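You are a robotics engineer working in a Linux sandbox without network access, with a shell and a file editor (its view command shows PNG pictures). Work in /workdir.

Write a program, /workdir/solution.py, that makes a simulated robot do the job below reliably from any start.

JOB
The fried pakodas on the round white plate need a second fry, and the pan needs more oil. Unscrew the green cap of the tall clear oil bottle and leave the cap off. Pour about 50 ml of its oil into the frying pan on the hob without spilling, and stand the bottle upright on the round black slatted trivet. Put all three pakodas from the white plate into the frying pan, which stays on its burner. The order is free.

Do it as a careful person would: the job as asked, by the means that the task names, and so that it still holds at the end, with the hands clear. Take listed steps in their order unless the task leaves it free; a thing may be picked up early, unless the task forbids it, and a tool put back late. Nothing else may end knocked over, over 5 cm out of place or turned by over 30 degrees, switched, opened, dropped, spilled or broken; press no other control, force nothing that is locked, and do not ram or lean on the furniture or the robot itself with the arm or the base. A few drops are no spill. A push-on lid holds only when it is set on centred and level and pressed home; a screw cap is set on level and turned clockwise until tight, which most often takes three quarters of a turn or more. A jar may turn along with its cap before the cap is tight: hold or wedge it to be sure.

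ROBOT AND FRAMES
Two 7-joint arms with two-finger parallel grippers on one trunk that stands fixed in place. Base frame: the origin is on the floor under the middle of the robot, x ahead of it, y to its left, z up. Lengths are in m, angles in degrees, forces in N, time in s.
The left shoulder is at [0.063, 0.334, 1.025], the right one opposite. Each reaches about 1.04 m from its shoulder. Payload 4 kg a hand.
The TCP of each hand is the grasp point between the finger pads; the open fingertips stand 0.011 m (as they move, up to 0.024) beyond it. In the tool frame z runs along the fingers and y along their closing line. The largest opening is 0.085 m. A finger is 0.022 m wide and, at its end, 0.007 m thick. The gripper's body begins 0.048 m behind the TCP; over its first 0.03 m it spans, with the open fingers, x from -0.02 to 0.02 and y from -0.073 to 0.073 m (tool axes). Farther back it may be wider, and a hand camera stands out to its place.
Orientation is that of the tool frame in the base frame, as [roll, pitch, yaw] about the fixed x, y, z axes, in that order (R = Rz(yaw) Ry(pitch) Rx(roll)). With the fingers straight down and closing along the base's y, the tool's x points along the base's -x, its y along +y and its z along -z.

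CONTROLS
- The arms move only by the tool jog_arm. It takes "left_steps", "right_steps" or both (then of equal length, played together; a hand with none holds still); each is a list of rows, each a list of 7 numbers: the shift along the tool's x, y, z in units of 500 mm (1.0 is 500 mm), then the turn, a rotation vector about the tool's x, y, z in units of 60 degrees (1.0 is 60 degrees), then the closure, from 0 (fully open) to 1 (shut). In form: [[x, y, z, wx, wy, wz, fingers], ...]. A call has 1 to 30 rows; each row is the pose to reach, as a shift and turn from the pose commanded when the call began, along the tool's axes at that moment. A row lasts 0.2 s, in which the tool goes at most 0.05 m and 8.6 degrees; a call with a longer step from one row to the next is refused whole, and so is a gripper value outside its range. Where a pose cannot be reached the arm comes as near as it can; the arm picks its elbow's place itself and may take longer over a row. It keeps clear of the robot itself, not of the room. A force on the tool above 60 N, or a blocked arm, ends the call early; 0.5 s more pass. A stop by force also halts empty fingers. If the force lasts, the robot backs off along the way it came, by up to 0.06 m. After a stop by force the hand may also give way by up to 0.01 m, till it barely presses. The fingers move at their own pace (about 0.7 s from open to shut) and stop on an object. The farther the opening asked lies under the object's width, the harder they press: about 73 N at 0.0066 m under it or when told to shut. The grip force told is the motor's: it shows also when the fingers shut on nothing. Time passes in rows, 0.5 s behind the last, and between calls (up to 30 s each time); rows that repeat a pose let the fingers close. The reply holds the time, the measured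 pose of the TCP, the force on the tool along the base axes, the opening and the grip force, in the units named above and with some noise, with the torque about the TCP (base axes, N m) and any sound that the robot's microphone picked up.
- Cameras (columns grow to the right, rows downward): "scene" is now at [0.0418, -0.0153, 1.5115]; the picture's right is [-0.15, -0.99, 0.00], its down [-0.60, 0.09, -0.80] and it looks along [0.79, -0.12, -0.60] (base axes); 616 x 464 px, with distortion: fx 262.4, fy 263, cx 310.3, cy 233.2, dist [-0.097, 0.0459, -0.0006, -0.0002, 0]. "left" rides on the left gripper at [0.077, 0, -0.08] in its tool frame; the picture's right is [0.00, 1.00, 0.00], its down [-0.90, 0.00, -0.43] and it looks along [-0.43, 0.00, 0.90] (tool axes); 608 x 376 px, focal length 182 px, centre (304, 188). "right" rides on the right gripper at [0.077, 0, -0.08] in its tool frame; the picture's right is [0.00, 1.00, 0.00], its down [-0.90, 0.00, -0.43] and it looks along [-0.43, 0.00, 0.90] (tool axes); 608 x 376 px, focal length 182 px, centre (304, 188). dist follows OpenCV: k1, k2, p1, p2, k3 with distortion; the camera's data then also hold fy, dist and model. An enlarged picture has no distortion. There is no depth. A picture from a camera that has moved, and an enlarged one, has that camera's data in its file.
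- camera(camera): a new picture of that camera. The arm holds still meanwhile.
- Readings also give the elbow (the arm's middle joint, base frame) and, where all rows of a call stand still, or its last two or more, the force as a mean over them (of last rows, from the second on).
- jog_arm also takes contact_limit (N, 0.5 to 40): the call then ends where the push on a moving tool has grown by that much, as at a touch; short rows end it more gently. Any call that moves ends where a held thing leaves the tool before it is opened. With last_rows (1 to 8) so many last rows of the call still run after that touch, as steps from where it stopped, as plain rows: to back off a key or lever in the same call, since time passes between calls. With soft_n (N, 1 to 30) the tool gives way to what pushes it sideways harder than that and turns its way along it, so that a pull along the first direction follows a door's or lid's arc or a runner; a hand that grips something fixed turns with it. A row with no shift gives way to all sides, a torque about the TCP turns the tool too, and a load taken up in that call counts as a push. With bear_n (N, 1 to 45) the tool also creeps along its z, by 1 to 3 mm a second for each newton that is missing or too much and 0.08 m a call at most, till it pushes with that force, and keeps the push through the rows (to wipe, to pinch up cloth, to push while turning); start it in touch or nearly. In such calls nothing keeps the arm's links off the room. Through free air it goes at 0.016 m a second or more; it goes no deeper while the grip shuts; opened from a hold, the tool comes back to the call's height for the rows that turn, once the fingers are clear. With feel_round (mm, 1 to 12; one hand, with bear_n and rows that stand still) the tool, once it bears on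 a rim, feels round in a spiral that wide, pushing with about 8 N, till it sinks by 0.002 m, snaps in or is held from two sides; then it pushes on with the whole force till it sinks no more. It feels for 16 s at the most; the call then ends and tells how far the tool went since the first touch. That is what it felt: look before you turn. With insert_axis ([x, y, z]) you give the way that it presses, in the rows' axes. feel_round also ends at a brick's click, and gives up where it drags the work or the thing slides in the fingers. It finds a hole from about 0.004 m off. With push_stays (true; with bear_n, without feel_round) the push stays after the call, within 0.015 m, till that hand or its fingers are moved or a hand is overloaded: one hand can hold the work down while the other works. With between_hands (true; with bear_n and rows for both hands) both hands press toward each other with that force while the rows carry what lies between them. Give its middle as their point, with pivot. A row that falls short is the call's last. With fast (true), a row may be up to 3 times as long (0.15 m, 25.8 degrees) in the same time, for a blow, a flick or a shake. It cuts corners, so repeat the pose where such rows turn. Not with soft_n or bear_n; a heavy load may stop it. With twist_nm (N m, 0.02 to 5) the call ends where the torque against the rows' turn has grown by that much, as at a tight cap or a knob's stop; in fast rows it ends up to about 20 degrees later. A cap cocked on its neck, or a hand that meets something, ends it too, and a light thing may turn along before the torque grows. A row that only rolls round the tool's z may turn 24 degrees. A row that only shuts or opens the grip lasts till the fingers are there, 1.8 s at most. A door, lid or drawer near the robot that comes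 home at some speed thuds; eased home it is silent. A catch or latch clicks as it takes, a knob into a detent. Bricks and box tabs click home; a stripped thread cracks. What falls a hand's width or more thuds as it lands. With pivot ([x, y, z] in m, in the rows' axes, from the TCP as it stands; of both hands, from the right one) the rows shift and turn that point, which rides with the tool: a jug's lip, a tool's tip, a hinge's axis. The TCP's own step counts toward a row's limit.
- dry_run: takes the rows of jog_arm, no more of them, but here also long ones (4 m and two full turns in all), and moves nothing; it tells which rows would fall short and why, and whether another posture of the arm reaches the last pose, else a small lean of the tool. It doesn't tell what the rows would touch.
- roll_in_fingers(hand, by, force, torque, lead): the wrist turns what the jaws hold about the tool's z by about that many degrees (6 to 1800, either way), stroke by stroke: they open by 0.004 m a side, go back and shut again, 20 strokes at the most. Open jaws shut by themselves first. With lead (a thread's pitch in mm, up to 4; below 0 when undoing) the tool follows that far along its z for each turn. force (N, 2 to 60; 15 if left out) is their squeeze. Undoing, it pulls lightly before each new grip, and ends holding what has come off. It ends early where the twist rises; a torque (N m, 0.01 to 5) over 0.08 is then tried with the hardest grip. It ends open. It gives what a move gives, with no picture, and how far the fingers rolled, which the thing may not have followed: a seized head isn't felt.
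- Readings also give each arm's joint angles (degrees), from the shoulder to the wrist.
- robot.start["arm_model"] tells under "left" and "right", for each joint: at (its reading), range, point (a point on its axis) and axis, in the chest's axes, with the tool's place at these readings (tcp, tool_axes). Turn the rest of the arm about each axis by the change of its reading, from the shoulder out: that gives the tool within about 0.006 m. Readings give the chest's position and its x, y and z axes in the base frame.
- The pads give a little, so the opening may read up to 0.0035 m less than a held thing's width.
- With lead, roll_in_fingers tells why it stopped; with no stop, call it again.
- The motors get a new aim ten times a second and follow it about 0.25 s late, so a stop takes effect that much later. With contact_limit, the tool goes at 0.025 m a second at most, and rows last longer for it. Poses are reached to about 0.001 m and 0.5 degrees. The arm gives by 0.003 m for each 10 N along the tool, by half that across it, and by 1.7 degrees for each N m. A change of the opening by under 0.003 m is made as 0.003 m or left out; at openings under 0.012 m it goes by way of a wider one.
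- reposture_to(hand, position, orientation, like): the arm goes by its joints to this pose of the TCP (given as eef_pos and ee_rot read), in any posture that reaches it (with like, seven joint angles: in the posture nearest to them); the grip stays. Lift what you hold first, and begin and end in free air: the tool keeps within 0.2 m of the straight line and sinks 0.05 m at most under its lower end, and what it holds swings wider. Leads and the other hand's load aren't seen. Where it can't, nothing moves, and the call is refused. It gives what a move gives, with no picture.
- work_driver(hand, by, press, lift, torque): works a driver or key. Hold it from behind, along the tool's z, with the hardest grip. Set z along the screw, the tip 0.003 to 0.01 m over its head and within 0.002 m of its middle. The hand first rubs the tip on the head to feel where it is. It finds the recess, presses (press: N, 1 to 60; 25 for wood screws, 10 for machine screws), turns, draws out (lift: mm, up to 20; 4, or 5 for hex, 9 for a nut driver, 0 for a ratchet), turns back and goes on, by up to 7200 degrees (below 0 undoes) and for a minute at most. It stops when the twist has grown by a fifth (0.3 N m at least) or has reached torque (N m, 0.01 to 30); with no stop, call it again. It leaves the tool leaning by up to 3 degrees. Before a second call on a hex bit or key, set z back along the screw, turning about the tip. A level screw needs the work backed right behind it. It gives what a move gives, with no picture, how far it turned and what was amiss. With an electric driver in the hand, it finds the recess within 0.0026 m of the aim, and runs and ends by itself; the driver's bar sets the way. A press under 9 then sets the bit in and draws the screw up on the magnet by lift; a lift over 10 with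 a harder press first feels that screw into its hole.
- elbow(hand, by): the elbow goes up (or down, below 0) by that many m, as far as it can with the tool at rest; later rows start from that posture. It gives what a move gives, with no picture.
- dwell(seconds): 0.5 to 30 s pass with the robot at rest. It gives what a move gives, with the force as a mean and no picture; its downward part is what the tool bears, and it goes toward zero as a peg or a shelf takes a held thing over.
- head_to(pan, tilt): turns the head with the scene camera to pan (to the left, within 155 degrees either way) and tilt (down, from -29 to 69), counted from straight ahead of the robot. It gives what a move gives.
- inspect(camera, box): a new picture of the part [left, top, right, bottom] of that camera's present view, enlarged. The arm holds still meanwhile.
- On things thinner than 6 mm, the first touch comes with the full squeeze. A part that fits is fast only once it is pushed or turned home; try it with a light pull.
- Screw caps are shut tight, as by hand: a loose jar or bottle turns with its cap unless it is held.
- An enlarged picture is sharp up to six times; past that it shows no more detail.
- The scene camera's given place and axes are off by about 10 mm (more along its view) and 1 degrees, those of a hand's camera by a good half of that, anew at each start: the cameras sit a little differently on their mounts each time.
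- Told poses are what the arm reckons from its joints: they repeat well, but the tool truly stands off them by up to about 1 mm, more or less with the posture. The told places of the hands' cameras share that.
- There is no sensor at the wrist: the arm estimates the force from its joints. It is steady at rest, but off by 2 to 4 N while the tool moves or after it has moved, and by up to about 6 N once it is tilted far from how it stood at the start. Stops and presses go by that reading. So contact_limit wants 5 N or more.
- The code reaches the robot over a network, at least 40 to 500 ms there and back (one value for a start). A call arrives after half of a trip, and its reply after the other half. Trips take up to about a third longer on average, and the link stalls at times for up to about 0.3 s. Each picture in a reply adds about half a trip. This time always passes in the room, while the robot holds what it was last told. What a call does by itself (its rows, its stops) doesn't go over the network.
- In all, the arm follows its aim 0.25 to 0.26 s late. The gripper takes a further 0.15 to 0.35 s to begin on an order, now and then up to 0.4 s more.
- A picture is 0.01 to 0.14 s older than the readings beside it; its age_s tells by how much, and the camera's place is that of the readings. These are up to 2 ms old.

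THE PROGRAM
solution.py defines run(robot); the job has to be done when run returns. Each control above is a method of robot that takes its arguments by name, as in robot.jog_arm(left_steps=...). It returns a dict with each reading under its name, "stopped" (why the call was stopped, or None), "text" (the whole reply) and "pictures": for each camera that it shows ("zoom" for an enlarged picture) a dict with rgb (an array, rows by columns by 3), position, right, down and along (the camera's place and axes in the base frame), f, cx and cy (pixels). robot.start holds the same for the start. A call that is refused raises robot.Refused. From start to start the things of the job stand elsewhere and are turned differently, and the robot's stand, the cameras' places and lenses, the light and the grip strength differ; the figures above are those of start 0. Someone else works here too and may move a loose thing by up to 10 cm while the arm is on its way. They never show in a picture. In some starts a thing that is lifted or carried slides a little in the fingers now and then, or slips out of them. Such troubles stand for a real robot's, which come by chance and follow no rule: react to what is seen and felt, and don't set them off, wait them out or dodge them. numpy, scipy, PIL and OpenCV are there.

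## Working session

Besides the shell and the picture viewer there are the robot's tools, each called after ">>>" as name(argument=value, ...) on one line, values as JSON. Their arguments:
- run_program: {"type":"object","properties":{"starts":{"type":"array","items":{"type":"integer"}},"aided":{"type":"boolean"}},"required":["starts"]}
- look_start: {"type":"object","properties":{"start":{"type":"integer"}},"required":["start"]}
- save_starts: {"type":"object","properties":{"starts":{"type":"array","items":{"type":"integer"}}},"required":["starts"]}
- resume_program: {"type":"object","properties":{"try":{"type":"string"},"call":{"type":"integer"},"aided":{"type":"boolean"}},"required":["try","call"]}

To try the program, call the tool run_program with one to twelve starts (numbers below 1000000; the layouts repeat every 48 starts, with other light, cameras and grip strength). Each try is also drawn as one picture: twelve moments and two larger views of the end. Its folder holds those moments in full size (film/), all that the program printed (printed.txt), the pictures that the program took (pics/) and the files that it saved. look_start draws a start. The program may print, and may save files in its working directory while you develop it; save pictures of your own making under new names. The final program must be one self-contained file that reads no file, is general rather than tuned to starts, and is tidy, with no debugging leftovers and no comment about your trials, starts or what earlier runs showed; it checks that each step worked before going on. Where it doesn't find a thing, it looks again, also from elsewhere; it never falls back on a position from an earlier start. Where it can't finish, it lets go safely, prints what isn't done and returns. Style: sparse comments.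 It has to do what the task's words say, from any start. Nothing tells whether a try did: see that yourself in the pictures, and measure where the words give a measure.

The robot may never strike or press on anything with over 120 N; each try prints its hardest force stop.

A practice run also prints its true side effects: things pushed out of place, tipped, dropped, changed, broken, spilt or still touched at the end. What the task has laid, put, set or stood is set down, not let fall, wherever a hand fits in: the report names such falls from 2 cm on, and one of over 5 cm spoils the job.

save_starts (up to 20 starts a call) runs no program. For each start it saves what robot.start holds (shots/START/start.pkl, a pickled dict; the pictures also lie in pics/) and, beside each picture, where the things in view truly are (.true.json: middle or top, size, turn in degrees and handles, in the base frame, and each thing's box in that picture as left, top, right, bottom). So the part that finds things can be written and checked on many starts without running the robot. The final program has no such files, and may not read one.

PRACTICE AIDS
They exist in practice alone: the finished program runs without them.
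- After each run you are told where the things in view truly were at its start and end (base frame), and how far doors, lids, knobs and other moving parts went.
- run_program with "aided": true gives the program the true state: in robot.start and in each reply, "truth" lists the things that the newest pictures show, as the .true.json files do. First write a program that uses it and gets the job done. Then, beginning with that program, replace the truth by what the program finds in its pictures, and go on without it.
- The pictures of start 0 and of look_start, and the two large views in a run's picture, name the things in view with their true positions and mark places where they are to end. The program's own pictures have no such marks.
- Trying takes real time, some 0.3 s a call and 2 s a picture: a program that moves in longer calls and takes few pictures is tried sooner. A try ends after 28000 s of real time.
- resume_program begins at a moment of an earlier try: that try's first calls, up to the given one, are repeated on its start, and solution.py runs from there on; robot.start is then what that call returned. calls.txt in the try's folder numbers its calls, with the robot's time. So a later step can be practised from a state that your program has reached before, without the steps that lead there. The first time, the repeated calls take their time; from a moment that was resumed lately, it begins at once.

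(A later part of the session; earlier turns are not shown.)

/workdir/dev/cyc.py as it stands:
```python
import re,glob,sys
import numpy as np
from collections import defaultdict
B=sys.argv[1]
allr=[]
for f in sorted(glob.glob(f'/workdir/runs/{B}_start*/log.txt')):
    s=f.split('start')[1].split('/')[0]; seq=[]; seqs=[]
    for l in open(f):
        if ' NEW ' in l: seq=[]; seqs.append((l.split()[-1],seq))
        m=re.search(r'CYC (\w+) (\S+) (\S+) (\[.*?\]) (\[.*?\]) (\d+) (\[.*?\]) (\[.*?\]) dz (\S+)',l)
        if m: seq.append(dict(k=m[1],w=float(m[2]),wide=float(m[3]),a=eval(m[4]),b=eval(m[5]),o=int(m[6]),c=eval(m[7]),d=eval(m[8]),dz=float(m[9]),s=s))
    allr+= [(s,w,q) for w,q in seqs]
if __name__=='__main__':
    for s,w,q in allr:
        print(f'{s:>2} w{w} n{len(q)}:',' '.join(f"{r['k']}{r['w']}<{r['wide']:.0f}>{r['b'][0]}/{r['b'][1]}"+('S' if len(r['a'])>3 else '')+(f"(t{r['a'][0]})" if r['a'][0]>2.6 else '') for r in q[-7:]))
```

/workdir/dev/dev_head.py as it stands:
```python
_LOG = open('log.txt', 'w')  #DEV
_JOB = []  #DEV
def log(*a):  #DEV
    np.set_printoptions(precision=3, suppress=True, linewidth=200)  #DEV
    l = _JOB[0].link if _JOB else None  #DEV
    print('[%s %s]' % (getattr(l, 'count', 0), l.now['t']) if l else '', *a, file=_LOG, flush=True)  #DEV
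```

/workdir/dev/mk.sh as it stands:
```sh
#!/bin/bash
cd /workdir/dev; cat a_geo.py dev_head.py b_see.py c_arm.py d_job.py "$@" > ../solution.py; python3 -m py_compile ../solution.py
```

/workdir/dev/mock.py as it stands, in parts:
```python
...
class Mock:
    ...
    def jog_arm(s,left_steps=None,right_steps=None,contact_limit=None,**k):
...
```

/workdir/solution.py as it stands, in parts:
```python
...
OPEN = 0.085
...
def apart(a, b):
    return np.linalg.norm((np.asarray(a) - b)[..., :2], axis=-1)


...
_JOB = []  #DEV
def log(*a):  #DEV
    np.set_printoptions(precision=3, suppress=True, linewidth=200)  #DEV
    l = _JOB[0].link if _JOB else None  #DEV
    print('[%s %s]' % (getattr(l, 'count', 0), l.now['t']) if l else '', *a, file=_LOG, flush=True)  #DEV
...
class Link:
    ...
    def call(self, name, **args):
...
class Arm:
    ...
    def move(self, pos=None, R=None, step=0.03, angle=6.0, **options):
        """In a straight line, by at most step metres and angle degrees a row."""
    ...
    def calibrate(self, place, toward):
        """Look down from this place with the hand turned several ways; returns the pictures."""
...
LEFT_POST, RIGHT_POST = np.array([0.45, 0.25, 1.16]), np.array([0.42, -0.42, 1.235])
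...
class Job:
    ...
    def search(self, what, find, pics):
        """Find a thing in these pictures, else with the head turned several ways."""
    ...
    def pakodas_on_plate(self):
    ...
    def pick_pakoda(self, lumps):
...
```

```bash
cd /workdir/dev; python3 - <<'E'
import sys; sys.argv=['x','022']
from cyc import *
from collections import Counter
n=Counter(); ev=Counter()
for s,w,q in allr:
    line=[]
    for i,r in enumerate(q):
        key=r['k'] if s not in('43','21') else s+r['k']
        e=len(r['a'])>3 or (r['k']!='T' and (abs(r['a'][1]-r['b'][0])>0.7 or abs(r['a'][2]-r['b'][1])>3))
        if r['b'][1]>1.5 or e: n[key]+=1; ev[key]+=e
        if e: line.append(f"#{i}{r['k']}{r['w']}:{r['a'][0]}s,{r['a'][1]}/{r['a'][2]}{'S'*(len(r['a'])>3)}>{r['b'][0]}/{r['b'][1]}")
    print(s,len(q),' '.join(line)[:900])
print({k:(ev[k],n[k]) for k in n})
q=[r for s,w,q in allr if s=='43' for r in q]
print(' '.join(f"{r['w']}>{r['b'][0]}/{r['b'][1]}" for r in sorted(q,key=lambda r:r['w'])))
E
grep -E "ROLL|kept|NEW" ../runs/022_start18/log.txt | cut -c1-330 | head -12
```

```text
1 32 #14T27.6:1.5s,28.9/3.5S>28.9/3.7 #28T27.1:2.0s,26.8/1.0S>26.8/0.1
10 24 #10high27.3:2.1s,27.8/0.1S>27.8/0.0 #16ramp22.6:4.9s,23.3/0.1S>23.3/0.1 #17ramp20.7:4.0s,21.1/0.3S>21.1/0.5 #19lim18.2:2.9s,18.9/2.9S>18.9/2.6 #22B17.3:2.2s,17.8/0.0S>17.8/0.0
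10 15 #4soft25.9:2.4s,26.3/0.1S>26.3/0.1 #11soft20.7:2.3s,21.1/0.1S>21.1/0.1 #13ramp17.0:5.2s,26.6/0.7S>17.0/0.0
10 6 #1B25.4:2.6s,25.5/0.1S>25.5/0.1
15 20 #1lim26.5:2.3s,27.2/0.0S>27.2/0.0 #10high19.9:2.2s,28.8/0.8S>20.4/0.3 #17ramp16.1:4.3s,25.2/1.2S>16.8/2.3
15 13 #0lim26.3:2.2s,26.4/0.1S>26.4/0.1 #4high22.3:2.2s,22.0/0.1S>22.0/0.1 #6high19.6:2.1s,22.4/3.9S>20.0/0.0 #9back118.3:4.1s,17.6/47.0>18.8/1.6 #10soft16.9:2.6s,17.2/0.3S>17.2/0.9 #11lim15.1:2.3s,24.4/0.1S>16.4/3.5 #12B14.4:2.5s,24.0/0.1S>14.8/0.3
15 9 #7lim25.0:2.5s,25.6/0.7S>25.6/0.1
18 0 
18 0 
18 0 
21 30 #6B26.6:3.0s,25.5/0.1S>25.5/0.3
21 11 #5B18.0:3.0s,18.0/0.1S>18.0/0.8 #9B16.3:1.9s,24.8/1.4S>16.7/1.3 #10B14.2:2.2s,24.1/0.0S>15.0/1.2
21 11 #2B26.0:2.1s,25.8/0.3S>25.8/0.3 #5B21.4:2.1s,30.3/0.0S>21.1/0.2 #9B18.9:1.8s,20.4/4.6S>20.1/3.6 #10B18.4:2.1s,18.7/0.3S>18.7/0.7
24 0 
24 0 
3 31 #5soft27.1:2.4s,26.8/0.1S>26.8/0.1 #7ramp23.1:4.0s,22.8/0.0S>23.2/0.1 #14B20.0:2.0s,28.4/0.0S>20.4/0.1
3 22 #7soft25.0:2.4s,25.2/0.0S>25.2/0.2 #12lim20.0:2.3s,22.8/3.0S>20.0/0.0 #17high17.0:2.1s,18.4/1.7S>16.8/0.0 #20high14.4:2.0s,23.6/0.1S>14.9/2.4
33 0 
33 0 
33 0 
43 92 
5 18 #0soft26.2:2.4s,26.8/0.1S>26.8/0.1 #3high21.5:2.3s,21.6/1.0S>21.6/1.3 #5ramp19.4:4.3s,19.6/1.7S>19.6/1.0 #6lim17.8:2.1s,23.2/2.3S>18.0/1.1 #8high16.1:2.3s,22.3/1.3S>16.8/1.5 #10soft14.7:2.0s,16.1/5.5S>16.1/4.5
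5 42 #0soft26.1:2.3s,26.4/0.1S>26.4/0.1 #8B22.6:2.2s,27.1/4.2S>21.6/3.5 #19B20.2:1.9s,29.3/0.1S>20.8/0.9 #36ramp18.3:4.7s,23.6/1.9S>19.2/2.5
6 31 #7high23.8:2.5s,24.4/0.1S>24.4/0.0 #24soft19.0:2.7s,18.7/0.0S>18.7/0.2
{'T': (2, 31), 'B': (6, 26), 'soft': (9, 39), 'back2': (0, 36), 'high': (9, 25), 'back1': (1, 28), 'lim': (7, 24), 'ramp': (7, 25), '21B': (8, 47), '43A': (0, 42), '43B': (0, 49)}
32.5>36.0/17.9 32.6>36.0/17.0 32.6>36.0/16.7 32.6>36.0/17.0 32.7>36.0/17.4 32.7>36.0/18.0 32.7>36.0/17.9 32.7>36.0/18.1 32.8>36.0/17.5 32.8>36.0/17.7 32.8>36.0/17.6 32.8>36.0/16.7 32.8>36.0/17.7 32.8>36.0/17.3 32.9>36.0/17.5 32.9>36.0/17.3 32.9>36.0/17.3 32.9>36.0/17.2 32.9>36.0/17.8 32.9>36.0/18.1 33.0>36.0/17.5 33.0>36.0/15.8 33.0>36.0/17.6 33.1>36.0/18.1 33.1>36.0/18.0 33.1>36.0/11.9 33.1>36.0/12.4 33.3>36.0/11.8 33.3>36.0/9.8 33.3>36.0/11.5 33.4>36.0/11.2 33.4>36.0/9.9 33.4>36.0/10.4 33.4>36.0/12.1 33.4>36.0/11.5 33.4>36.0/11.5 33.4>36.0/12.3 33.5>36.0/11.2 33.5>36.0/11.9 33.5>36.0/12.7 33.6>36.0/10.2 33.6>36.0/12.0 33.6>36.0/13.0 33.6>36.0/11.7 33.6>36.0/9.5 33.6>36.0/11.2 33.7>36.0/12.2 33.7>36.0/12.4 33.8>36.0/10.0 33.8>36.0/9.8 33.9>36.0/7.7 33.9>36.0/7.4 33.9>36.0/12.7 33.9>36.0/10.7 34.0>36.0/12.7 34.0>36.0/13.0 34.0>36.0/7.7 34.2>36.0/7.1 34.3>36.0/7.2 34.3>36.0/7.3 34.3>36.0/7.0 34.4>36.0/7.7 34.4>36.0/7.3 34.4>36.0/7.7 34.5>36.0/8.0 34.5>36.0/7.8 34.5>36.0/7.4 34.6>36.0/6.7 34.7>36.0/6.6 34.7>36.0/6.7 34.7>36.0/7.3 34.7>36.0/7.7 34.7>36.0/7.0 34.7>36.0/4.8 34.7>36.0/58.6 34.8>36.0/7.0 34.8>36.0/5.3 34.9>36.0/2.7 34.9>36.0/2.0 34.9>36.0/2.1 35.0>36.0/3.3 35.1>36.0/1.9 35.1>36.0/2.5 35.1>36.0/2.3 35.1>36.0/2.4 35.1>36.0/2.3 35.1>36.0/1.6 35.1>36.0/2.5 35.2>36.0/1.9 35.2>36.0/1.4 35.2>36.0/2.2 35.2>36.0/2.0
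[22 42.4] NEW 29.7
[24 48.6] ROLL 6.0 -0.1 5.1 0.0199 0.1 [-0.8  0.5  1.6] t: 47.5 left_eef_pos: [0.5497, 0.1817, 0.9004] left_ee_rot: [180.0, -0.1, -75.0] left_wrist_force: [0.0, 0.4, -0.3] left_mean force: [0.03, 0.42, -0.35] left_moment: [-0.14, 0.11, 0.06] left_grip_widt [19.9, 0.0]
[27 57.8] ROLL 3.0 -2 6.0 0.0192 0.1 [-1.5 -0.2  1.6] t: 56.7 left_eef_pos: [0.549, 0.181, 0.9004] left_ee_rot: [-180.0, -0.1, -75.0] left_wrist_force: [0.6, -0.9, 0.6] left_mean force: [0.61, -0.88, 0.6] left_moment: [0.02, 0.1, 0.1] left_grip_width: 0. [19.2, 0.1]
[30 66.1] ROLL 3.0 -0.1 5.2 0.0192 0.2 [0.  0.3 1.5] None [19.2, 0.0]
[33 74.4] ROLL 6.0 -2 5.2 0.0192 0.0 [-0.1 -0.5  1.4] None [19.2, 0.1]
[36 82.6] ROLL 3.0 -0.1 5.2 0.0192 0.1 [-0.6 -0.5  1.4] None [19.2, 0.0]
[39 91.3] ROLL 3.0 -2 5.1 0.0192 0.1 [-0.6 -0.2  1.8] None [19.2, 0.0]
[42 99.4] ROLL 6.0 -0.1 5.2 0.0192 0.1 [-0.8  0.   1.4] None [19.2, 0.1]
[45 107.7] ROLL 6.0 -2 5.2 0.0192 0.1 [ 0.1 -0.2  1.5] None [19.2, 0.0]
[48 115.9] ROLL 3.0 -0.1 5.1 0.0192 0.1 [-0.3 -0.5  1.6] None [19.2, 0.1]
[51 124.2] ROLL 3.0 -2 5.1 0.0192 0.1 [-1.2  0.   1.5] None [19.2, 0.0]
[54 132.5] ROLL 6.0 -0.1 5.1 0.0192 0.1 [-0.4  0.2  1.5] None [19.2, 0.2]
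```

```bash
cd /workdir/dev; python3 - <<'E'
import sys; sys.argv=['x','022']
from cyc import *
for s,w,q in allr:
    if s in ('43','21','1') or not q: continue
    print(s,' '.join(f"{r['k'][0] if 'back' not in r['k'] else '['+r['k'][-1]+']'}{r['b'][0]+0.14*r['b'][1]:.1f}/{r['b'][1]:.0f}"+('S' if len(r['a'])>3 else '') for r in q))
print([(r['w'],r['a'],r['b']) for s,w,q in allr if s=='43' for r in q if r['b'][1]>25])
E
grep -E "ROLL|kept|NEW" ../runs/022_start24/log.txt ../runs/022_start33/log.txt | awk '{print $3,$4,$5,$7,$8}' | tr '\n' '|' | cut -c1-1500
```

```text
10 B29.5/10 s29.3/6 [2]30.6/20 h29.2/5 s29.3/9 [2]30.0/16 [1]29.6/11 [2]30.3/18 [2]29.7/11 B29.4/6 h27.8/0S [2]26.4/0 [2]25.1/2 B25.2/6 l25.3/6 [2]25.2/6 r23.3/0S r21.2/0S B20.5/4 l19.3/3S h19.5/4 s20.2/12 B17.8/0S r14.8/0
10 h29.0/11 s27.9/4 [2]28.5/15 [2]28.3/14 s26.3/0S s23.3/0 r22.2/3 s22.4/4 s22.9/10 h22.6/5 [1]23.6/18 s21.1/0S B19.2/0 r17.0/0S l15.7/1
10 B28.0/4 B25.5/0S [2]25.2/0 l23.1/2 [2]23.5/15 r23.0/3
15 B29.3/10 l27.2/0S s24.5/1 [2]24.7/2 [2]24.4/3 r22.5/1 B22.8/9 [2]22.6/7 s22.5/6 [2]22.4/3 h20.4/0S r19.9/5 [1]20.7/14 [1]19.8/2 [2]19.9/2 [2]18.6/1 r18.9/9 r17.1/2S r17.0/4 [1]16.0/0
15 l26.4/0S r25.2/0 [2]25.0/15 r24.0/3 h22.0/0S r21.6/6 h20.0/0S B20.2/7 r19.7/7 [1]19.0/2 s17.3/1S l16.9/4S B14.8/0S
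15 r28.0/3 [1]26.9/4 s26.7/5 h27.1/11 h27.3/9 [2]26.6/2 l27.4/16 l25.6/0S [2]24.0/0
3 l29.1/7 l29.2/8 [2]29.9/17 [2]29.7/11 s29.3/7 s26.8/0S r24.9/0 r23.2/0S [1]23.3/12 [1]23.3/15 [1]22.5/1 l22.2/8 [2]24.1/24 l22.3/2 B20.4/0S [1]20.9/18 r18.9/1 [1]19.7/15 [1]19.3/15 h19.0/7 l19.1/8 r19.1/8 [1]19.5/16 l18.6/4 r19.4/10 r19.3/9 [1]20.2/18 l18.8/3 [1]20.5/21 [1]18.8/0 s15.6/0
3 [1]28.6/16 B27.7/4 [2]28.4/17 [2]28.1/12 l28.0/11 [2]28.1/15 B27.6/3 s25.2/0S r23.2/0 r22.2/1 h22.3/8 l22.3/8 l20.0/0S s18.7/2 s18.6/4 [2]19.7/15 [2]19.9/16 h16.8/0S s16.0/3 [2]17.6/20 h15.2/2S h15.1/1
5 s26.8/0S h24.1/1 h24.4/5 h21.8/1S [1]22.1/12 r19.7/1S l18.2/1S B18.4/6 h17.0/2S B16.7/3 s16.7/4S B16.3/5 [1]17.2/15 [2]17.6/18 s16.0/3 [2]17.6/18 h16.5/6 B15.1/0
5 s26.4/0S s24.3/2 [1]24.6/1 l24.9/9 s25.1/14 r25.0/10 B24.7/8 s24.7/8 B22.1/4S s22.3/5 B22.4/6 [1]23.0/14 [2]22.1/4 s22.4/6 [1]22.6/3 h22.3/5 s22.4/9 l22.2/8 r22.4/9 B20.9/1S r21.1/9 s21.4/7 r21.3/7 B21.3/7 s21.3/6 [1]19.8/2 [1]20.9/16 h20.0/5 r20.2/7 [2]19.8/4 l20.0/5 h20.3/12 s20.3/8 [2]21.2/18 B20.0/3 s20.3/12 r19.6/2S [1]20.7/16 [2]20.8/18 B19.7/3 [2]20.7/16 s19.5/6
6 l29.2/6 r27.3/0 [2]26.1/1 h25.8/8 [1]26.8/17 [2]26.5/15 [1]26.3/14 h24.4/0S l22.4/2 [2]23.0/10 B22.2/4 [1]23.2/13 B22.7/4 r22.2/4 [1]23.0/12 s22.4/5 s22.3/5 r20.9/1 h21.2/9 s21.0/7 [1]21.5/15 [2]21.2/12 [1]21.4/14 s20.7/5 s18.7/0S [2]19.4/12 s18.5/4 h19.1/9 s18.8/7 s16.1/0 B14.0/0
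[(34.7, [2.2, 36.0, 58.5], [36.0, 58.6])]
NEW 30.4   |ROLL 3.0 -0.1 0.0192 0.1|ROLL 3.0 -2 0.0192 0.1|ROLL 6.0 -0.1 0.0192 0.0|ROLL 3.0 -2 0.0192 0.0|ROLL 6.0 -0.1 0.0192 0.1|ROLL 6.0 -2 0.0192 0.1|ROLL 3.0 -0.1 0.0192 0.1|ROLL 3.0 -2 0.0192 0.1|ROLL 6.0 -0.1 0.0192 0.1|ROLL 3.0 -2 0.0189 0.0|ROLL 3.0 -0.1 0.0189 0.2|ROLL 6.0 -2 0.0192 0.1|ROLL 3.0 -0.1 0.0192 0.2|ROLL 3.0 -2 0.0192 0.0|NEW 33.8   |ROLL 6.0 -0.1 0.0189 0.0|ROLL 6.0 -2 0.0189 0.1|ROLL 6.0 -0.1 0.0189 0.0|ROLL 3.0 -2 0.0189 0.0|ROLL 3.0 -0.1 0.0189 0.2|ROLL 6.0 -2 0.0189 0.1|ROLL 3.0 -0.1 0.0189 0.0|ROLL 3.0 -2 0.0189 0.0|ROLL 6.0 -0.1 0.0189 0.1|ROLL 3.0 -2 0.0189 0.0|ROLL 3.0 -0.1 0.0189 0.0|ROLL 3.0 -2 0.0189 0.0|ROLL 6.0 -0.1 0.0189 0.0|ROLL 3.0 -2 0.0189 0.0|NEW 30.7   |ROLL 6.0 -0.1 0.0189 0.0|ROLL 3.0 -2 0.0189 0.0|ROLL 3.0 -0.1 0.0189 0.0|ROLL 3.0 -2 0.0189 0.0|ROLL 6.0 -0.1 0.0189 0.1|ROLL 6.0 -2 0.0189 0.0|ROLL 6.0 -0.1 0.0189 0.1|ROLL 3.0 -2 0.0189 0.1|ROLL 3.0 -0.1 0.0189 0.1|ROLL 6.0 -2 0.0189 0.2|ROLL 6.0 -0.1 0.0189 0.1|ROLL 3.0 -2 0.0189 0.0|ROLL 3.0 -0.1 0.0189 0.0|ROLL 3.0 -2 0.0192 0.0|NEW 34.9   |ROLL 3.0 -0.1 0.0189 0.1|ROLL 3.0 -2 0.0189 0.0|ROLL 6.0 -0.1 0.0189 0.0|ROLL 3.0 -2 0.0189 0.0|ROLL 3.0 -0.1 0.0189 0.0|ROLL 3.0 -2 0.0189 0.1|ROLL 6.0 -0.1 0.0189 0.0|ROLL 3.0 -2 0.0192 0.0|ROLL 6.0 -0.1 0.0189 0.1|ROLL 6.0 -2 0.0189 0.1|ROLL 6.0 -0.1 0.0189 0.1|ROLL 6.0 -2 0.0189 0.0|ROLL 3.0 -0.1 0.0189 0.1|ROLL 3.0 -2 0.0189 0.1|NEW 31.8   |ROLL 6.0 -0.1 0.0175 0.0|ROLL 3.0 -2 0.0175 0.0|ROLL 3.0 -0.1 0.0175 0.1|
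```

```bash
cd /workdir/dev; grep -h "cap grip" ../runs/018_start43/log.txt ../runs/018_start1/log.txt | head; cat > e14.py <<'E'


def order(arm, w, kind):
    c = lambda w: float(1 - w / OPEN)
    t = arm.link.now['t']
    wig = lambda n: [(-0.6 if i % 2 == 0 else 0.0) / 500 for i in range(n)]
    if kind == 'A':
        steps = [[0.0] * 6 + [c(w)]]
    else:
        back, rows = {'K1': (1.4, 1), 'K2': (0.3, 1), 'K3': (3.3, 1), 'K5': (3.3, 2), 'K8': (2.3, 1)}[kind]
        steps = [[0, 0, z, 0, 0, 0, c(w + back / 1000 * (i >= rows))] for i, z in enumerate(wig(4))]
    arm.asked = (1 - steps[-1][-1]) * OPEN
    r = arm.link.robot.jog_arm(**{arm.hand + '_steps': steps})
    arm.link.now = r
    return [round(r['t'] - t, 1), round(arm.width * 1000, 1), arm.squeeze] + ([r['stopped'][:60]] if r['stopped'] else [])

def rest(arm):
    r = arm.link.call('dwell', seconds=0.5)
    return [round(arm.width * 1000, 1), arm.squeeze]

def run(robot):
    job = Job(robot); _JOB.append(job)
    rng = np.random.default_rng(list(__import__('os').urandom(4)))
    b = job.link.truth['sunflower oil bottle'][0]['centre']
    spots = [(0.449, -0.299), (0.415, -0.327), (0.549, -0.44), (0.647, -0.511), (0.416, -0.265), (0.435, -0.448), (0.525, -0.524), (0.346, -0.367), (0.456, -0.384), (0.355, -0.407), (0.564, -0.453), (0.507, -0.346)]
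    kind = 'K1 K3 K5 K8 K2 K3 K1 K5 K8 K2 K3 K1'.split()[int(np.argmin([apart(b, p + (0,)) for p in spots]))]
    END = 270
    job.plate = job.search('plate', find_plate, job.left.calibrate(LEFT_POST, -35))
    arm = job.left
    done = []
    def pinch(width):
        done.append(arm.pos)
        home, R = arm.pos, arm.axes
        log('NEW', round(width * 1000, 1))
        misses = 0
        for i in range(22):
            if job.link.now['t'] > END: break
            w = round(0.0252 + float(rng.uniform(-0.0004, 0.0004)), 4)
            wide = arm.width
            a = order(arm, w, kind)
            b = rest(arm)
            c = order(arm, 0.036, 'A')
            log('CYC', kind, round(w * 1000, 1), round(wide * 1000, 1), a, b, round(arm.asked * 1000), c, c, 'dz %.1f' % ((arm.pos - home)[2] * 1000))
            if np.linalg.norm(arm.pos - home) > 0.0006: arm.move(home, R)
            misses = misses + 1 if b[1] < 2 else 0
            if misses > 4 or (b[0] < 26.2 and b[1] < 2): break
        return False
    job.pinch = pinch
    for _ in range(5):
        if job.link.now['t'] > END - 35: break
        lumps = job.pakodas_on_plate()
        fresh = [p for p in lumps if all(apart(p, d) > 0.02 for d in done)]
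        if not fresh: break
        job.pan = max(fresh, key=lambda p: p[0] - 0.3 * p[1])
        job.pick_pakoda(lumps)
E
./mk.sh e14.py; python3 -c "import ast;ast.parse(open('/workdir/solution.py').read())"
```

```text
[261 461.4]  cap grip 0.036 59.8 -1.0
[226 375.5]  cap grip 0.0364 60.0 -1.0
```

>>> run_program(starts=[1,3,5,6,10,15,18,21,24,33,36,43], aided=true)

```text
start 1: the program ran to its end; ended at 227 s after 154 calls; force stops 0; side effects: pakoda broken; pakoda broken; picture: runs/023_start1/film.png
truly, at the start (base frame, m): sunflower oil bottle middle [0.449, -0.299, 1.006], turned 147.0 degrees; frying pan middle [0.804, -0.126, 0.948], turned -114.0 degrees; trivet top [0.471, -0.018, 0.888], turned -108.0 degrees; pakoda middle [0.485, 0.27, 0.889], turned -90.0 degrees; pakoda middle [0.485, 0.19, 0.888], turned -90.0 degrees; pakoda middle [0.55, 0.23, 0.889], turned -90.0 degrees; lid middle [0.449, -0.299, 1.137], turned 147.0 degrees; side plate middle [0.51, 0.23, 0.88], turned -90.0 degrees; trivet middle [0.471, -0.018, 0.879], turned -108.0 degrees
truly, at the end (base frame, m): sunflower oil bottle middle [0.449, -0.299, 1.006], turned 147.0 degrees; frying pan middle [0.804, -0.126, 0.948], turned -114.0 degrees; trivet top [0.471, -0.018, 0.888], turned -108.0 degrees; pakoda middle [0.487, 0.28, 0.889], turned -93.0 degrees; pakoda middle [0.487, 0.194, 0.888], turned -79.0 degrees; pakoda middle [0.55, 0.231, 0.889], turned -87.0 degrees; side plate middle [0.51, 0.23, 0.88], turned -90.0 degrees; lid middle [0.449, -0.299, 1.137], turned 147.0 degrees; trivet middle [0.471, -0.018, 0.879], turned -108.0 degrees; batter bowl middle [0.78, 0.405, 0.911], turned -90.0 degrees; large burner crown middle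 [0.826, -0.037, 0.895], turned -90.0 degrees
truly, parts that move: top drawer slides from 0 (shut) to 475 (open) mm: 0 at the start, 0 to 0 on the way, 0 at the end; left hob cupboard door turns from 0 (shut) to 108 (open) degrees: 0 at the start, 0 to 0 on the way, 0 at the end

start 3: the program ran to its end; ended at 252 s after 144 calls; force stops 0; side effects: pakoda broken; picture: runs/023_start3/film.png
truly, at the start (base frame, m): sunflower oil bottle middle [0.415, -0.327, 1.006], turned -111.0 degrees; frying pan middle [0.804, -0.126, 0.948], turned -114.0 degrees; trivet top [0.547, -0.062, 0.888], turned -119.0 degrees; pakoda middle [0.485, 0.27, 0.889], turned -90.0 degrees; pakoda middle [0.485, 0.19, 0.888], turned -90.0 degrees; pakoda middle [0.55, 0.23, 0.889], turned -90.0 degrees; lid middle [0.415, -0.327, 1.137], turned -111.0 degrees; side plate middle [0.51, 0.23, 0.88], turned -90.0 degrees; trivet middle [0.547, -0.062, 0.879], turned -119.0 degrees
truly, at the end (base frame, m): sunflower oil bottle middle [0.415, -0.327, 1.006], turned -111.0 degrees; frying pan middle [0.804, -0.126, 0.948], turned -114.0 degrees; trivet top [0.547, -0.062, 0.888], turned -119.0 degrees; pakoda middle [0.488, 0.267, 0.889], turned -95.0 degrees; pakoda middle [0.49, 0.228, 0.888], turned -82.0 degrees; pakoda middle [0.549, 0.235, 0.889], turned -81.0 degrees; side plate middle [0.51, 0.23, 0.88], turned -90.0 degrees; lid middle [0.415, -0.327, 1.137], turned -111.0 degrees; batter bowl middle [0.78, 0.405, 0.911], turned -90.0 degrees; trivet middle [0.547, -0.062, 0.879], turned -119.0 degrees; tablespoon middle [0.76, 0.55, 0.88], turned -8.0 degrees; top drawer middle [0.602, 0.63, 0.752], slid to 0.0 (shut 0.0, open 0.475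)
truly, parts that move: top drawer slides from 0 (shut) to 475 (open) mm: 0 at the start, 0 to 0 on the way, 0 at the end; left hob cupboard door turns from 0 (shut) to 108 (open) degrees: 0 at the start, 0 to 0 on the way, 0 at the end

start 5: the program ran to its end; ended at 175 s after 111 calls; force stops 0; side effects: pakoda broken; picture: runs/023_start5/film.png
truly, at the start (base frame, m): sunflower oil bottle middle [0.549, -0.44, 1.006], turned 31.0 degrees; frying pan middle [0.804, -0.176, 0.948], turned -114.0 degrees; trivet top [0.514, -0.198, 0.888], turned 71.0 degrees; pakoda middle [0.485, 0.22, 0.889], turned -90.0 degrees; pakoda middle [0.485, 0.14, 0.888], turned -90.0 degrees; pakoda middle [0.55, 0.18, 0.889], turned -90.0 degrees; lid middle [0.549, -0.44, 1.137], turned 31.0 degrees; side plate middle [0.51, 0.18, 0.88], turned -90.0 degrees
truly, at the end (base frame, m): sunflower oil bottle middle [0.549, -0.44, 1.006], turned 31.0 degrees; frying pan middle [0.804, -0.176, 0.948], turned -114.0 degrees; trivet top [0.514, -0.198, 0.888], turned 71.0 degrees; pakoda middle [0.486, 0.222, 0.889], turned -92.0 degrees; pakoda middle [0.487, 0.144, 0.888], turned -83.0 degrees; pakoda middle [0.547, 0.182, 0.889], turned -86.0 degrees; side plate middle [0.507, 0.179, 0.88], turned -89.0 degrees; batter bowl middle [0.78, 0.355, 0.911], turned -90.0 degrees; lid middle [0.549, -0.44, 1.137], turned 31.0 degrees; trivet middle [0.514, -0.198, 0.879], turned 71.0 degrees; large burner crown middle [0.826, -0.087, 0.895], turned -90.0 degrees
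truly, parts that move: top drawer slides from 0 (shut) to 475 (open) mm: 0 at the start, 0 to 0 on the way, 0 at the end; left hob cupboard door turns from 0 (shut) to 108 (open) degrees: 0 at the start, 0 to 0 on the way, 0 at the end

start 6: the program ran to its end; ended at 252 s after 138 calls; force stops 0; side effects: pakoda broken; picture: runs/023_start6/film.png
truly, at the start (base frame, m): sunflower oil bottle middle [0.647, -0.511, 1.006], turned -68.0 degrees; frying pan middle [0.854, -0.176, 0.948], turned -114.0 degrees; trivet top [0.595, -0.267, 0.888], turned -177.0 degrees; pakoda middle [0.535, 0.22, 0.889], turned -90.0 degrees; pakoda middle [0.535, 0.14, 0.888], turned -90.0 degrees; pakoda middle [0.6, 0.18, 0.889], turned -90.0 degrees; lid middle [0.647, -0.511, 1.137], turned -68.0 degrees; side plate middle [0.56, 0.18, 0.88], turned -90.0 degrees
truly, at the end (base frame, m): sunflower oil bottle middle [0.647, -0.511, 1.006], turned -68.0 degrees; frying pan middle [0.854, -0.176, 0.948], turned -114.0 degrees; trivet top [0.595, -0.267, 0.888], turned -177.0 degrees; pakoda middle [0.535, 0.22, 0.889], turned -90.0 degrees; pakoda middle [0.554, 0.182, 0.888], turned -151.0 degrees; pakoda middle [0.601, 0.183, 0.889], turned -87.0 degrees; side plate middle [0.56, 0.18, 0.88], turned -90.0 degrees; batter bowl middle [0.83, 0.355, 0.911], turned -90.0 degrees; large burner crown middle [0.876, -0.087, 0.895], turned -90.0 degrees; trivet middle [0.595, -0.267, 0.879], turned -177.0 degrees; lid middle [0.647, -0.511, 1.137], turned -68.0 degrees
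truly, parts that move: top drawer slides from 0 (shut) to 475 (open) mm: 0 at the start, 0 to 0 on the way, 0 at the end; left hob cupboard door turns from 0 (shut) to 108 (open) degrees: 0 at the start, 0 to 0 on the way, 0 at the end

start 10: the program ran to its end; ended at 221 s after 125 calls; force stops 0; side effects: pakoda broken; pakoda broken; pakoda broken; picture: runs/023_start10/film.png
truly, at the start (base frame, m): sunflower oil bottle middle [0.416, -0.265, 1.006], turned -13.0 degrees; frying pan middle [0.804, -0.076, 0.948], turned -114.0 degrees; trivet top [0.543, -0.018, 0.888], turned -27.0 degrees; pakoda middle [0.485, 0.32, 0.889], turned -90.0 degrees; pakoda middle [0.485, 0.24, 0.888], turned -90.0 degrees; pakoda middle [0.55, 0.28, 0.889], turned -90.0 degrees; lid middle [0.416, -0.265, 1.137], turned -13.0 degrees; side plate middle [0.51, 0.28, 0.88], turned -90.0 degrees; trivet middle [0.543, -0.018, 0.879], turned -27.0 degrees
truly, at the end (base frame, m): sunflower oil bottle middle [0.416, -0.265, 1.006], turned -13.0 degrees; frying pan middle [0.804, -0.076, 0.948], turned -114.0 degrees; trivet top [0.543, -0.018, 0.888], turned -27.0 degrees; pakoda middle [0.486, 0.325, 0.889], turned -87.0 degrees; pakoda middle [0.482, 0.243, 0.888], turned -73.0 degrees; pakoda middle [0.545, 0.287, 0.889], turned -89.0 degrees; lid middle [0.416, -0.265, 1.137], turned -13.0 degrees; side plate middle [0.507, 0.278, 0.88], turned -91.0 degrees; trivet middle [0.543, -0.018, 0.879], turned -27.0 degrees; batter bowl middle [0.78, 0.455, 0.911], turned -90.0 degrees; large burner crown middle [0.826, 0.013, 0.895], turned -90.0 degrees
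truly, parts that move: top drawer slides from 0 (shut) to 475 (open) mm: 0 at the start, 0 to 0 on the way, 0 at the end; left hob cupboard door turns from 0 (shut) to 108 (open) degrees: 0 at the start, 0 to 0 on the way, 0 at the end

start 15: the program ran to its end; ended at 204 s after 107 calls; force stops 0; side effects: pakoda broken; picture: runs/023_start15/film.png
truly, at the start (base frame, m): sunflower oil bottle middle [0.435, -0.448, 1.006], turned -157.0 degrees; frying pan middle [0.754, -0.126, 0.948], turned -114.0 degrees; trivet top [0.438, -0.259, 0.888], turned -110.0 degrees; pakoda middle [0.435, 0.27, 0.889], turned -90.0 degrees; pakoda middle [0.435, 0.19, 0.888], turned -90.0 degrees; pakoda middle [0.5, 0.23, 0.889], turned -90.0 degrees; lid middle [0.435, -0.448, 1.137], turned -156.0 degrees; trivet middle [0.438, -0.259, 0.879], turned -110.0 degrees; side plate middle [0.46, 0.23, 0.88], turned -90.0 degrees
truly, at the end (base frame, m): sunflower oil bottle middle [0.435, -0.448, 1.006], turned -157.0 degrees; frying pan middle [0.754, -0.126, 0.948], turned -114.0 degrees; trivet top [0.438, -0.259, 0.888], turned -110.0 degrees; pakoda middle [0.436, 0.27, 0.889], turned -95.0 degrees; pakoda middle [0.434, 0.197, 0.888], turned -84.0 degrees; pakoda middle [0.499, 0.232, 0.889], turned -89.0 degrees; side plate middle [0.459, 0.231, 0.88], turned -90.0 degrees; lid middle [0.435, -0.448, 1.137], turned -156.0 degrees; batter bowl middle [0.73, 0.405, 0.911], turned -90.0 degrees; trivet middle [0.438, -0.259, 0.879], turned -110.0 degrees; large burner crown middle [0.776, -0.037, 0.895], turned -90.0 degrees
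truly, parts that move: top drawer slides from 0 (shut) to 475 (open) mm: 0 at the start, 0 to 0 on the way, 0 at the end; left hob cupboard door turns from 0 (shut) to 108 (open) degrees: 0 at the start, 0 to 0 on the way, 0 at the end

start 18: the program ran to its end; ended at 197 s after 128 calls; force stops 0; side effects: pakoda broken; pakoda broken; pakoda broken; picture: runs/023_start18/film.png
truly, at the start (base frame, m): sunflower oil bottle middle [0.525, -0.524, 1.006], turned 152.0 degrees; frying pan middle [0.804, -0.176, 0.948], turned -114.0 degrees; trivet top [0.511, -0.071, 0.888], turned 34.0 degrees; pakoda middle [0.485, 0.22, 0.889], turned -90.0 degrees; pakoda middle [0.485, 0.14, 0.888], turned -90.0 degrees; pakoda middle [0.55, 0.18, 0.889], turned -90.0 degrees; lid middle [0.525, -0.524, 1.137], turned 152.0 degrees; side plate middle [0.51, 0.18, 0.88], turned -90.0 degrees; trivet middle [0.511, -0.071, 0.879], turned 34.0 degrees
truly, at the end (base frame, m): sunflower oil bottle middle [0.525, -0.524, 1.006], turned 152.0 degrees; frying pan middle [0.804, -0.176, 0.948], turned -114.0 degrees; trivet top [0.511, -0.071, 0.888], turned 34.0 degrees; pakoda middle [0.479, 0.191, 0.888], turned -96.0 degrees; pakoda middle [0.487, 0.142, 0.888], turned -82.0 degrees; pakoda middle [0.548, 0.184, 0.889], turned -88.0 degrees; side plate middle [0.508, 0.179, 0.88], turned -91.0 degrees; trivet middle [0.511, -0.071, 0.879], turned 34.0 degrees; batter bowl middle [0.78, 0.355, 0.911], turned -90.0 degrees; lid middle [0.525, -0.524, 1.137], turned 152.0 degrees; large burner crown middle [0.826, -0.087, 0.895], turned -90.0 degrees
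truly, parts that move: top drawer slides from 0 (shut) to 475 (open) mm: 0 at the start, 0 to 0 on the way, 0 at the end; left hob cupboard door turns from 0 (shut) to 108 (open) degrees: 0 at the start, 0 to 0 on the way, 0 at the end

start 21: the program ran to its end; ended at 182 s after 105 calls; force stops 0; side effects: pakoda broken; pakoda broken; picture: runs/023_start21/film.png
truly, at the start (base frame, m): sunflower oil bottle middle [0.346, -0.367, 1.006], turned 167.0 degrees; frying pan middle [0.754, -0.176, 0.948], turned -114.0 degrees; trivet top [0.452, -0.158, 0.888], turned -174.0 degrees; pakoda middle [0.435, 0.22, 0.889], turned -90.0 degrees; pakoda middle [0.435, 0.14, 0.888], turned -90.0 degrees; pakoda middle [0.5, 0.18, 0.889], turned -90.0 degrees; lid middle [0.346, -0.367, 1.137], turned 167.0 degrees; trivet middle [0.452, -0.158, 0.879], turned -174.0 degrees; side plate middle [0.46, 0.18, 0.88], turned -90.0 degrees
truly, at the end (base frame, m): sunflower oil bottle middle [0.346, -0.367, 1.006], turned 167.0 degrees; frying pan middle [0.754, -0.176, 0.948], turned -114.0 degrees; trivet top [0.452, -0.158, 0.888], turned -174.0 degrees; pakoda middle [0.435, 0.219, 0.893], turned -92.0 degrees; pakoda middle [0.435, 0.139, 0.888], turned -104.0 degrees; pakoda middle [0.498, 0.184, 0.889], turned -88.0 degrees; side plate middle [0.459, 0.18, 0.88], turned -90.0 degrees; lid middle [0.346, -0.367, 1.137], turned 167.0 degrees; batter bowl middle [0.73, 0.355, 0.911], turned -90.0 degrees; trivet middle [0.452, -0.158, 0.879], turned -174.0 degrees; large burner crown middle [0.776, -0.087, 0.895], turned -90.0 degrees
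truly, parts that move: top drawer slides from 0 (shut) to 475 (open) mm: 0 at the start, 0 to 0 on the way, 0 at the end; left hob cupboard door turns from 0 (shut) to 108 (open) degrees: 0 at the start, 0 to 0 on the way, 0 at the end

start 24: the program ran to its end; ended at 278 s after 185 calls; force stops 0; side effects: pakoda broken; picture: runs/023_start24/film.png
truly, at the start (base frame, m): sunflower oil bottle middle [0.456, -0.384, 1.006], turned 51.0 degrees; frying pan middle [0.854, -0.126, 0.948], turned -114.0 degrees; trivet top [0.6, -0.029, 0.888], turned 37.0 degrees; pakoda middle [0.535, 0.27, 0.889], turned -90.0 degrees; pakoda middle [0.535, 0.19, 0.888], turned -90.0 degrees; pakoda middle [0.6, 0.23, 0.889], turned -90.0 degrees; lid middle [0.456, -0.384, 1.137], turned 51.0 degrees; side plate middle [0.56, 0.23, 0.88], turned -90.0 degrees
truly, at the end (base frame, m): sunflower oil bottle middle [0.456, -0.384, 1.006], turned 51.0 degrees; frying pan middle [0.854, -0.126, 0.948], turned -114.0 degrees; trivet top [0.6, -0.029, 0.888], turned 37.0 degrees; pakoda middle [0.534, 0.269, 0.889], turned -91.0 degrees; pakoda middle [0.536, 0.221, 0.888], turned -83.0 degrees; pakoda middle [0.599, 0.232, 0.889], turned -94.0 degrees; side plate middle [0.558, 0.229, 0.88], turned -91.0 degrees; trivet middle [0.6, -0.029, 0.879], turned 37.0 degrees; lid middle [0.456, -0.384, 1.137], turned 51.0 degrees; batter bowl middle [0.83, 0.405, 0.911], turned -90.0 degrees; large burner crown middle [0.876, -0.037, 0.895], turned -90.0 degrees
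truly, parts that move: top drawer slides from 0 (shut) to 475 (open) mm: 0 at the start, 0 to 0 on the way, 0 at the end; left hob cupboard door turns from 0 (shut) to 108 (open) degrees: 0 at the start, 0 to 0 on the way, 0 at the end

start 33: the program ran to its end; ended at 237 s after 143 calls; force stops 0; side effects: pakoda broken; pakoda broken; pakoda broken; picture: runs/023_start33/film.png
truly, at the start (base frame, m): sunflower oil bottle middle [0.355, -0.407, 1.006], turned 57.0 degrees; frying pan middle [0.754, -0.076, 0.948], turned -114.0 degrees; trivet top [0.476, -0.221, 0.888], turned 21.0 degrees; pakoda middle [0.435, 0.32, 0.889], turned -90.0 degrees; pakoda middle [0.435, 0.24, 0.888], turned -90.0 degrees; pakoda middle [0.5, 0.28, 0.889], turned -90.0 degrees; lid middle [0.355, -0.407, 1.137], turned 57.0 degrees; trivet middle [0.476, -0.221, 0.879], turned 21.0 degrees; side plate middle [0.46, 0.28, 0.88], turned -90.0 degrees
truly, at the end (base frame, m): sunflower oil bottle middle [0.355, -0.407, 1.006], turned 57.0 degrees; frying pan middle [0.754, -0.076, 0.948], turned -114.0 degrees; trivet top [0.476, -0.221, 0.888], turned 21.0 degrees; pakoda middle [0.433, 0.312, 0.889], turned -95.0 degrees; pakoda middle [0.436, 0.248, 0.888], turned -89.0 degrees; pakoda middle [0.494, 0.291, 0.889], turned -73.0 degrees; side plate middle [0.46, 0.279, 0.88], turned -90.0 degrees; lid middle [0.355, -0.407, 1.137], turned 57.0 degrees; batter bowl middle [0.73, 0.455, 0.911], turned -90.0 degrees; trivet middle [0.476, -0.221, 0.879], turned 21.0 degrees; tablespoon middle [0.71, 0.6, 0.88], turned -8.0 degrees; top drawer middle [0.552, 0.68, 0.752], slid to 0.0 (shut 0.0, open 0.475)
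truly, parts that move: top drawer slides from 0 (shut) to 475 (open) mm: 0 at the start, 0 to 0 on the way, 0 at the end; left hob cupboard door turns from 0 (shut) to 108 (open) degrees: 0 at the start, 0 to 0 on the way, 0 at the end

start 36: the program ran to its end; ended at 214 s after 113 calls; force stops 0; side effects: pakoda broken; picture: runs/023_start36/film.png
truly, at the start (base frame, m): sunflower oil bottle middle [0.564, -0.453, 1.006], turned -72.0 degrees; frying pan middle [0.854, -0.176, 0.948], turned -114.0 degrees; trivet top [0.581, -0.123, 0.888], turned -113.0 degrees; pakoda middle [0.535, 0.22, 0.889], turned -90.0 degrees; pakoda middle [0.535, 0.14, 0.888], turned -90.0 degrees; pakoda middle [0.6, 0.18, 0.889], turned -90.0 degrees; lid middle [0.564, -0.453, 1.137], turned -72.0 degrees; side plate middle [0.56, 0.18, 0.88], turned -90.0 degrees
truly, at the end (base frame, m): sunflower oil bottle middle [0.564, -0.453, 1.006], turned -72.0 degrees; frying pan middle [0.854, -0.176, 0.948], turned -114.0 degrees; trivet top [0.581, -0.123, 0.888], turned -113.0 degrees; pakoda middle [0.535, 0.222, 0.889], turned -94.0 degrees; pakoda middle [0.535, 0.146, 0.888], turned -101.0 degrees; pakoda middle [0.596, 0.185, 0.889], turned -89.0 degrees; side plate middle [0.558, 0.18, 0.88], turned -90.0 degrees; trivet middle [0.581, -0.123, 0.879], turned -113.0 degrees; batter bowl middle [0.83, 0.355, 0.911], turned -90.0 degrees; lid middle [0.564, -0.453, 1.137], turned -72.0 degrees; large burner crown middle [0.876, -0.087, 0.895], turned -90.0 degrees
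truly, parts that move: top drawer slides from 0 (shut) to 475 (open) mm: 0 at the start, 0 to 0 on the way, 0 at the end; left hob cupboard door turns from 0 (shut) to 108 (open) degrees: 0 at the start, 0 to 0 on the way, 0 at the end

start 43: the program ran to its end; ended at 276 s after 175 calls; force stops 0; side effects: pakoda broken; picture: runs/023_start43/film.png
truly, at the start (base frame, m): sunflower oil bottle middle [0.507, -0.346, 1.006], turned 48.0 degrees; frying pan middle [0.854, -0.076, 0.948], turned -114.0 degrees; trivet top [0.54, -0.05, 0.888], turned 175.0 degrees; pakoda middle [0.535, 0.32, 0.889], turned -90.0 degrees; pakoda middle [0.535, 0.24, 0.888], turned -90.0 degrees; pakoda middle [0.6, 0.28, 0.889], turned -90.0 degrees; lid middle [0.507, -0.346, 1.137], turned 48.0 degrees; trivet middle [0.54, -0.05, 0.879], turned 175.0 degrees
truly, at the end (base frame, m): sunflower oil bottle middle [0.507, -0.346, 1.006], turned 48.0 degrees; frying pan middle [0.854, -0.076, 0.948], turned -114.0 degrees; trivet top [0.54, -0.05, 0.888], turned 175.0 degrees; pakoda middle [0.535, 0.32, 0.889], turned -90.0 degrees; pakoda middle [0.532, 0.269, 0.888], turned -81.0 degrees; pakoda middle [0.601, 0.283, 0.889], turned -88.0 degrees; side plate middle [0.56, 0.28, 0.88], turned -90.0 degrees; lid middle [0.507, -0.346, 1.137], turned 48.0 degrees; trivet middle [0.54, -0.05, 0.879], turned 175.0 degrees; batter bowl middle [0.83, 0.455, 0.911], turned -90.0 degrees; large burner crown middle [0.876, 0.013, 0.895], turned -90.0 degrees
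truly, parts that move: top drawer slides from 0 (shut) to 475 (open) mm: 0 at the start, 0 to 0 on the way, 0 at the end; left hob cupboard door turns from 0 (shut) to 108 (open) degrees: 0 at the start, 0 to 0 on the way, 0 at the end
```

```bash
cd /workdir/dev; python3 - <<'E'
import sys; sys.argv=['x','023']
from cyc import *
for s,w,q in sorted(allr,key=lambda a:a[2][0]['k'] if a[2] else ''):
    if not q: continue
    print(q[0]['k'],s,f"{q[0]['a'][0]}s",' '.join(f"{r['b'][0]}/{r['b'][1]:.0f}"+('S' if len(r['a'])>3 else '')+(f"({r['a'][1]}/{r['a'][2]:.0f})" if abs(r['a'][1]-r['b'][0])>0.7 or abs(r['a'][2]-r['b'][1])>3 else '') for r in q))
E
```

```text
K1 1 1.9s 28.1/10 26.5/0 25.5/0
K1 1 1.7s 27.3/4 27.3/5 26.5/0 24.7/1
K1 1 1.8s 27.3/6 27.3/6 27.3/6 27.3/6 27.3/6 26.8/6 26.8/6 27.3/5 26.8/5 27.3/6 27.3/6 27.3/6 27.3/6 27.3/6 27.3/6 27.3/6 27.3/6 27.3/6 27.3/5 26.8/6 26.8/6 27.3/6
K1 18 1.7s 27.6/10 27.9/9 27.9/5 27.2/8 27.2/7 27.2/7 26.8/13 27.6/10 27.2/8 26.4/0 25.6/0
K1 18 2.2s 27.2/0 25.3/0
K1 18 1.9s 27.2/6 27.2/6 26.8/7 26.8/7 26.8/6 26.8/6 26.8/6 27.6/1 24.3/0
K1 43 1.8s 27.9/9 27.3/0 26.4/1 25.5/0
K1 43 1.9s 26.7/8 27.3/7 27.3/7 27.3/6 27.3/6 27.3/6 27.3/7 27.3/6 26.7/9 27.3/7 27.3/6 27.3/6 27.3/6 27.3/6 27.3/6 26.7/9 27.3/7 27.3/7 26.4/4 24.9/0
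K1 43 1.9s 27.3/6 27.3/6 27.3/6 27.3/6 26.7/12 26.7/8 27.3/7 27.3/7 27.3/6 27.3/7 27.3/6 27.3/6
K2 10 1.8s 27.8/10 28.1/13 27.8/14 27.8/15 27.8/9 28.1/12 27.8/16 27.8/16 27.8/10 26.6/7S(27.4/3) 27.4/6(26.6/7) 26.6/6 27.4/6(26.6/7) 26.6/7 26.6/6 26.6/7(27.4/7) 27.4/7 26.6/7 27.4/7 25.9/0S
K2 10 2.2s 25.5/0S
K2 10 2.3s 24.8/0S
K2 33 2.1s 27.5/10 27.5/16 28.1/10 27.5/14 27.5/10 27.5/14 28.1/9 27.5/13 27.5/10 27.3/8S(27.5/13) 27.3/8 27.3/7 27.3/8 27.3/8 27.3/8 25.7/0S(34.8/0)
K2 33 2.1s 26.7/11 26.7/13 27.3/6 27.3/7 25.9/8S(26.7/14) 24.8/0S
K2 33 1.9s 26.7/7 26.7/7 26.7/7 26.7/8 25.1/0S
K3 15 2.3s 28.4/0 29.2/1 28.8/0 28.8/0 28.0/0
K3 15 2.2s 28.8/1 28.8/0 29.2/1 28.8/0 28.8/0
K3 15 2.0s 28.8/1 28.8/0 29.2/0 28.4/0 28.8/0
K3 3 1.9s 27.6/10 28.8/2 27.6/9 28.1/9 29.1/0 29.6/0 28.8/2 28.4/12(28.1/0) 28.8/0 28.1/0 28.1/0 28.8/0 28.8/0
K3 3 2.4s 29.1/0 29.1/0 29.1/0 29.1/0 29.1/0
K3 3 1.9s 28.8/0 28.8/0 29.6/0 28.8/0 28.8/0
K3 36 2.7s 28.9/2 38.4/2(30.0/0) 29.3/1(28.3/6) 28.9/0(25.3/4) 28.9/1 27.9/0 29.3/0
K3 36 3.0s 28.3/1(30.0/3) 29.6/0 29.6/0 28.9/0 29.3/0
K3 36 2.5s 29.3/0 29.3/0 29.3/0 29.3/0 29.3/0
K5 21 2.4s 29.9/0 29.6/0 28.6/0 28.6/0 28.6/0
K5 21 2.6s 28.9/1 28.9/0 28.9/0 28.9/0 28.9/0
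K5 21 2.3s 28.6/0 29.2/0 28.9/0 28.9/0 28.9/0
K5 5 2.4s 29.3/1(28.3/5) 28.1/0(24.8/34) 28.1/0 28.3/0 28.3/0
K5 5 2.5s 29.3/0 29.3/0 28.8/0 29.3/0 29.3/1
K5 5 2.3s 29.3/0 29.3/0 28.8/0 29.5/0 28.3/0
K8 24 1.8s 27.6/10 28.0/13 28.0/13 28.0/13 28.0/9 27.6/13 28.0/8 27.6/14 28.0/10 27.3/0 28.0/0 28.0/0 28.0/0 28.0/0
K8 24 2.0s 27.3/7 27.3/7 27.3/6 27.3/7 27.3/6 27.3/6 27.3/7 27.3/6 27.3/7 26.9/7 28.7/0 27.6/0 27.6/0 27.6/0 27.6/0
K8 24 1.7s 27.3/7 27.3/7 27.3/7 27.3/7 26.9/14 27.3/6 27.3/6 26.9/10 28.0/1(25.9/28) 26.2/5 26.2/6
K8 6 2.1s 28.1/10 28.1/12 28.1/12 28.1/13 28.1/8 28.1/11 28.1/9 27.3/0 28.3/0 28.3/0 28.3/0 25.5/0
K8 6 2.1s 27.3/8 27.3/7 27.3/7 27.3/6 27.3/6 27.3/6 27.3/6 27.3/7 27.3/6 27.3/7 27.3/6 27.3/6 27.3/6 27.3/6 26.8/4 28.1/0 28.1/0 28.1/0 29.1/0 28.9/0
```

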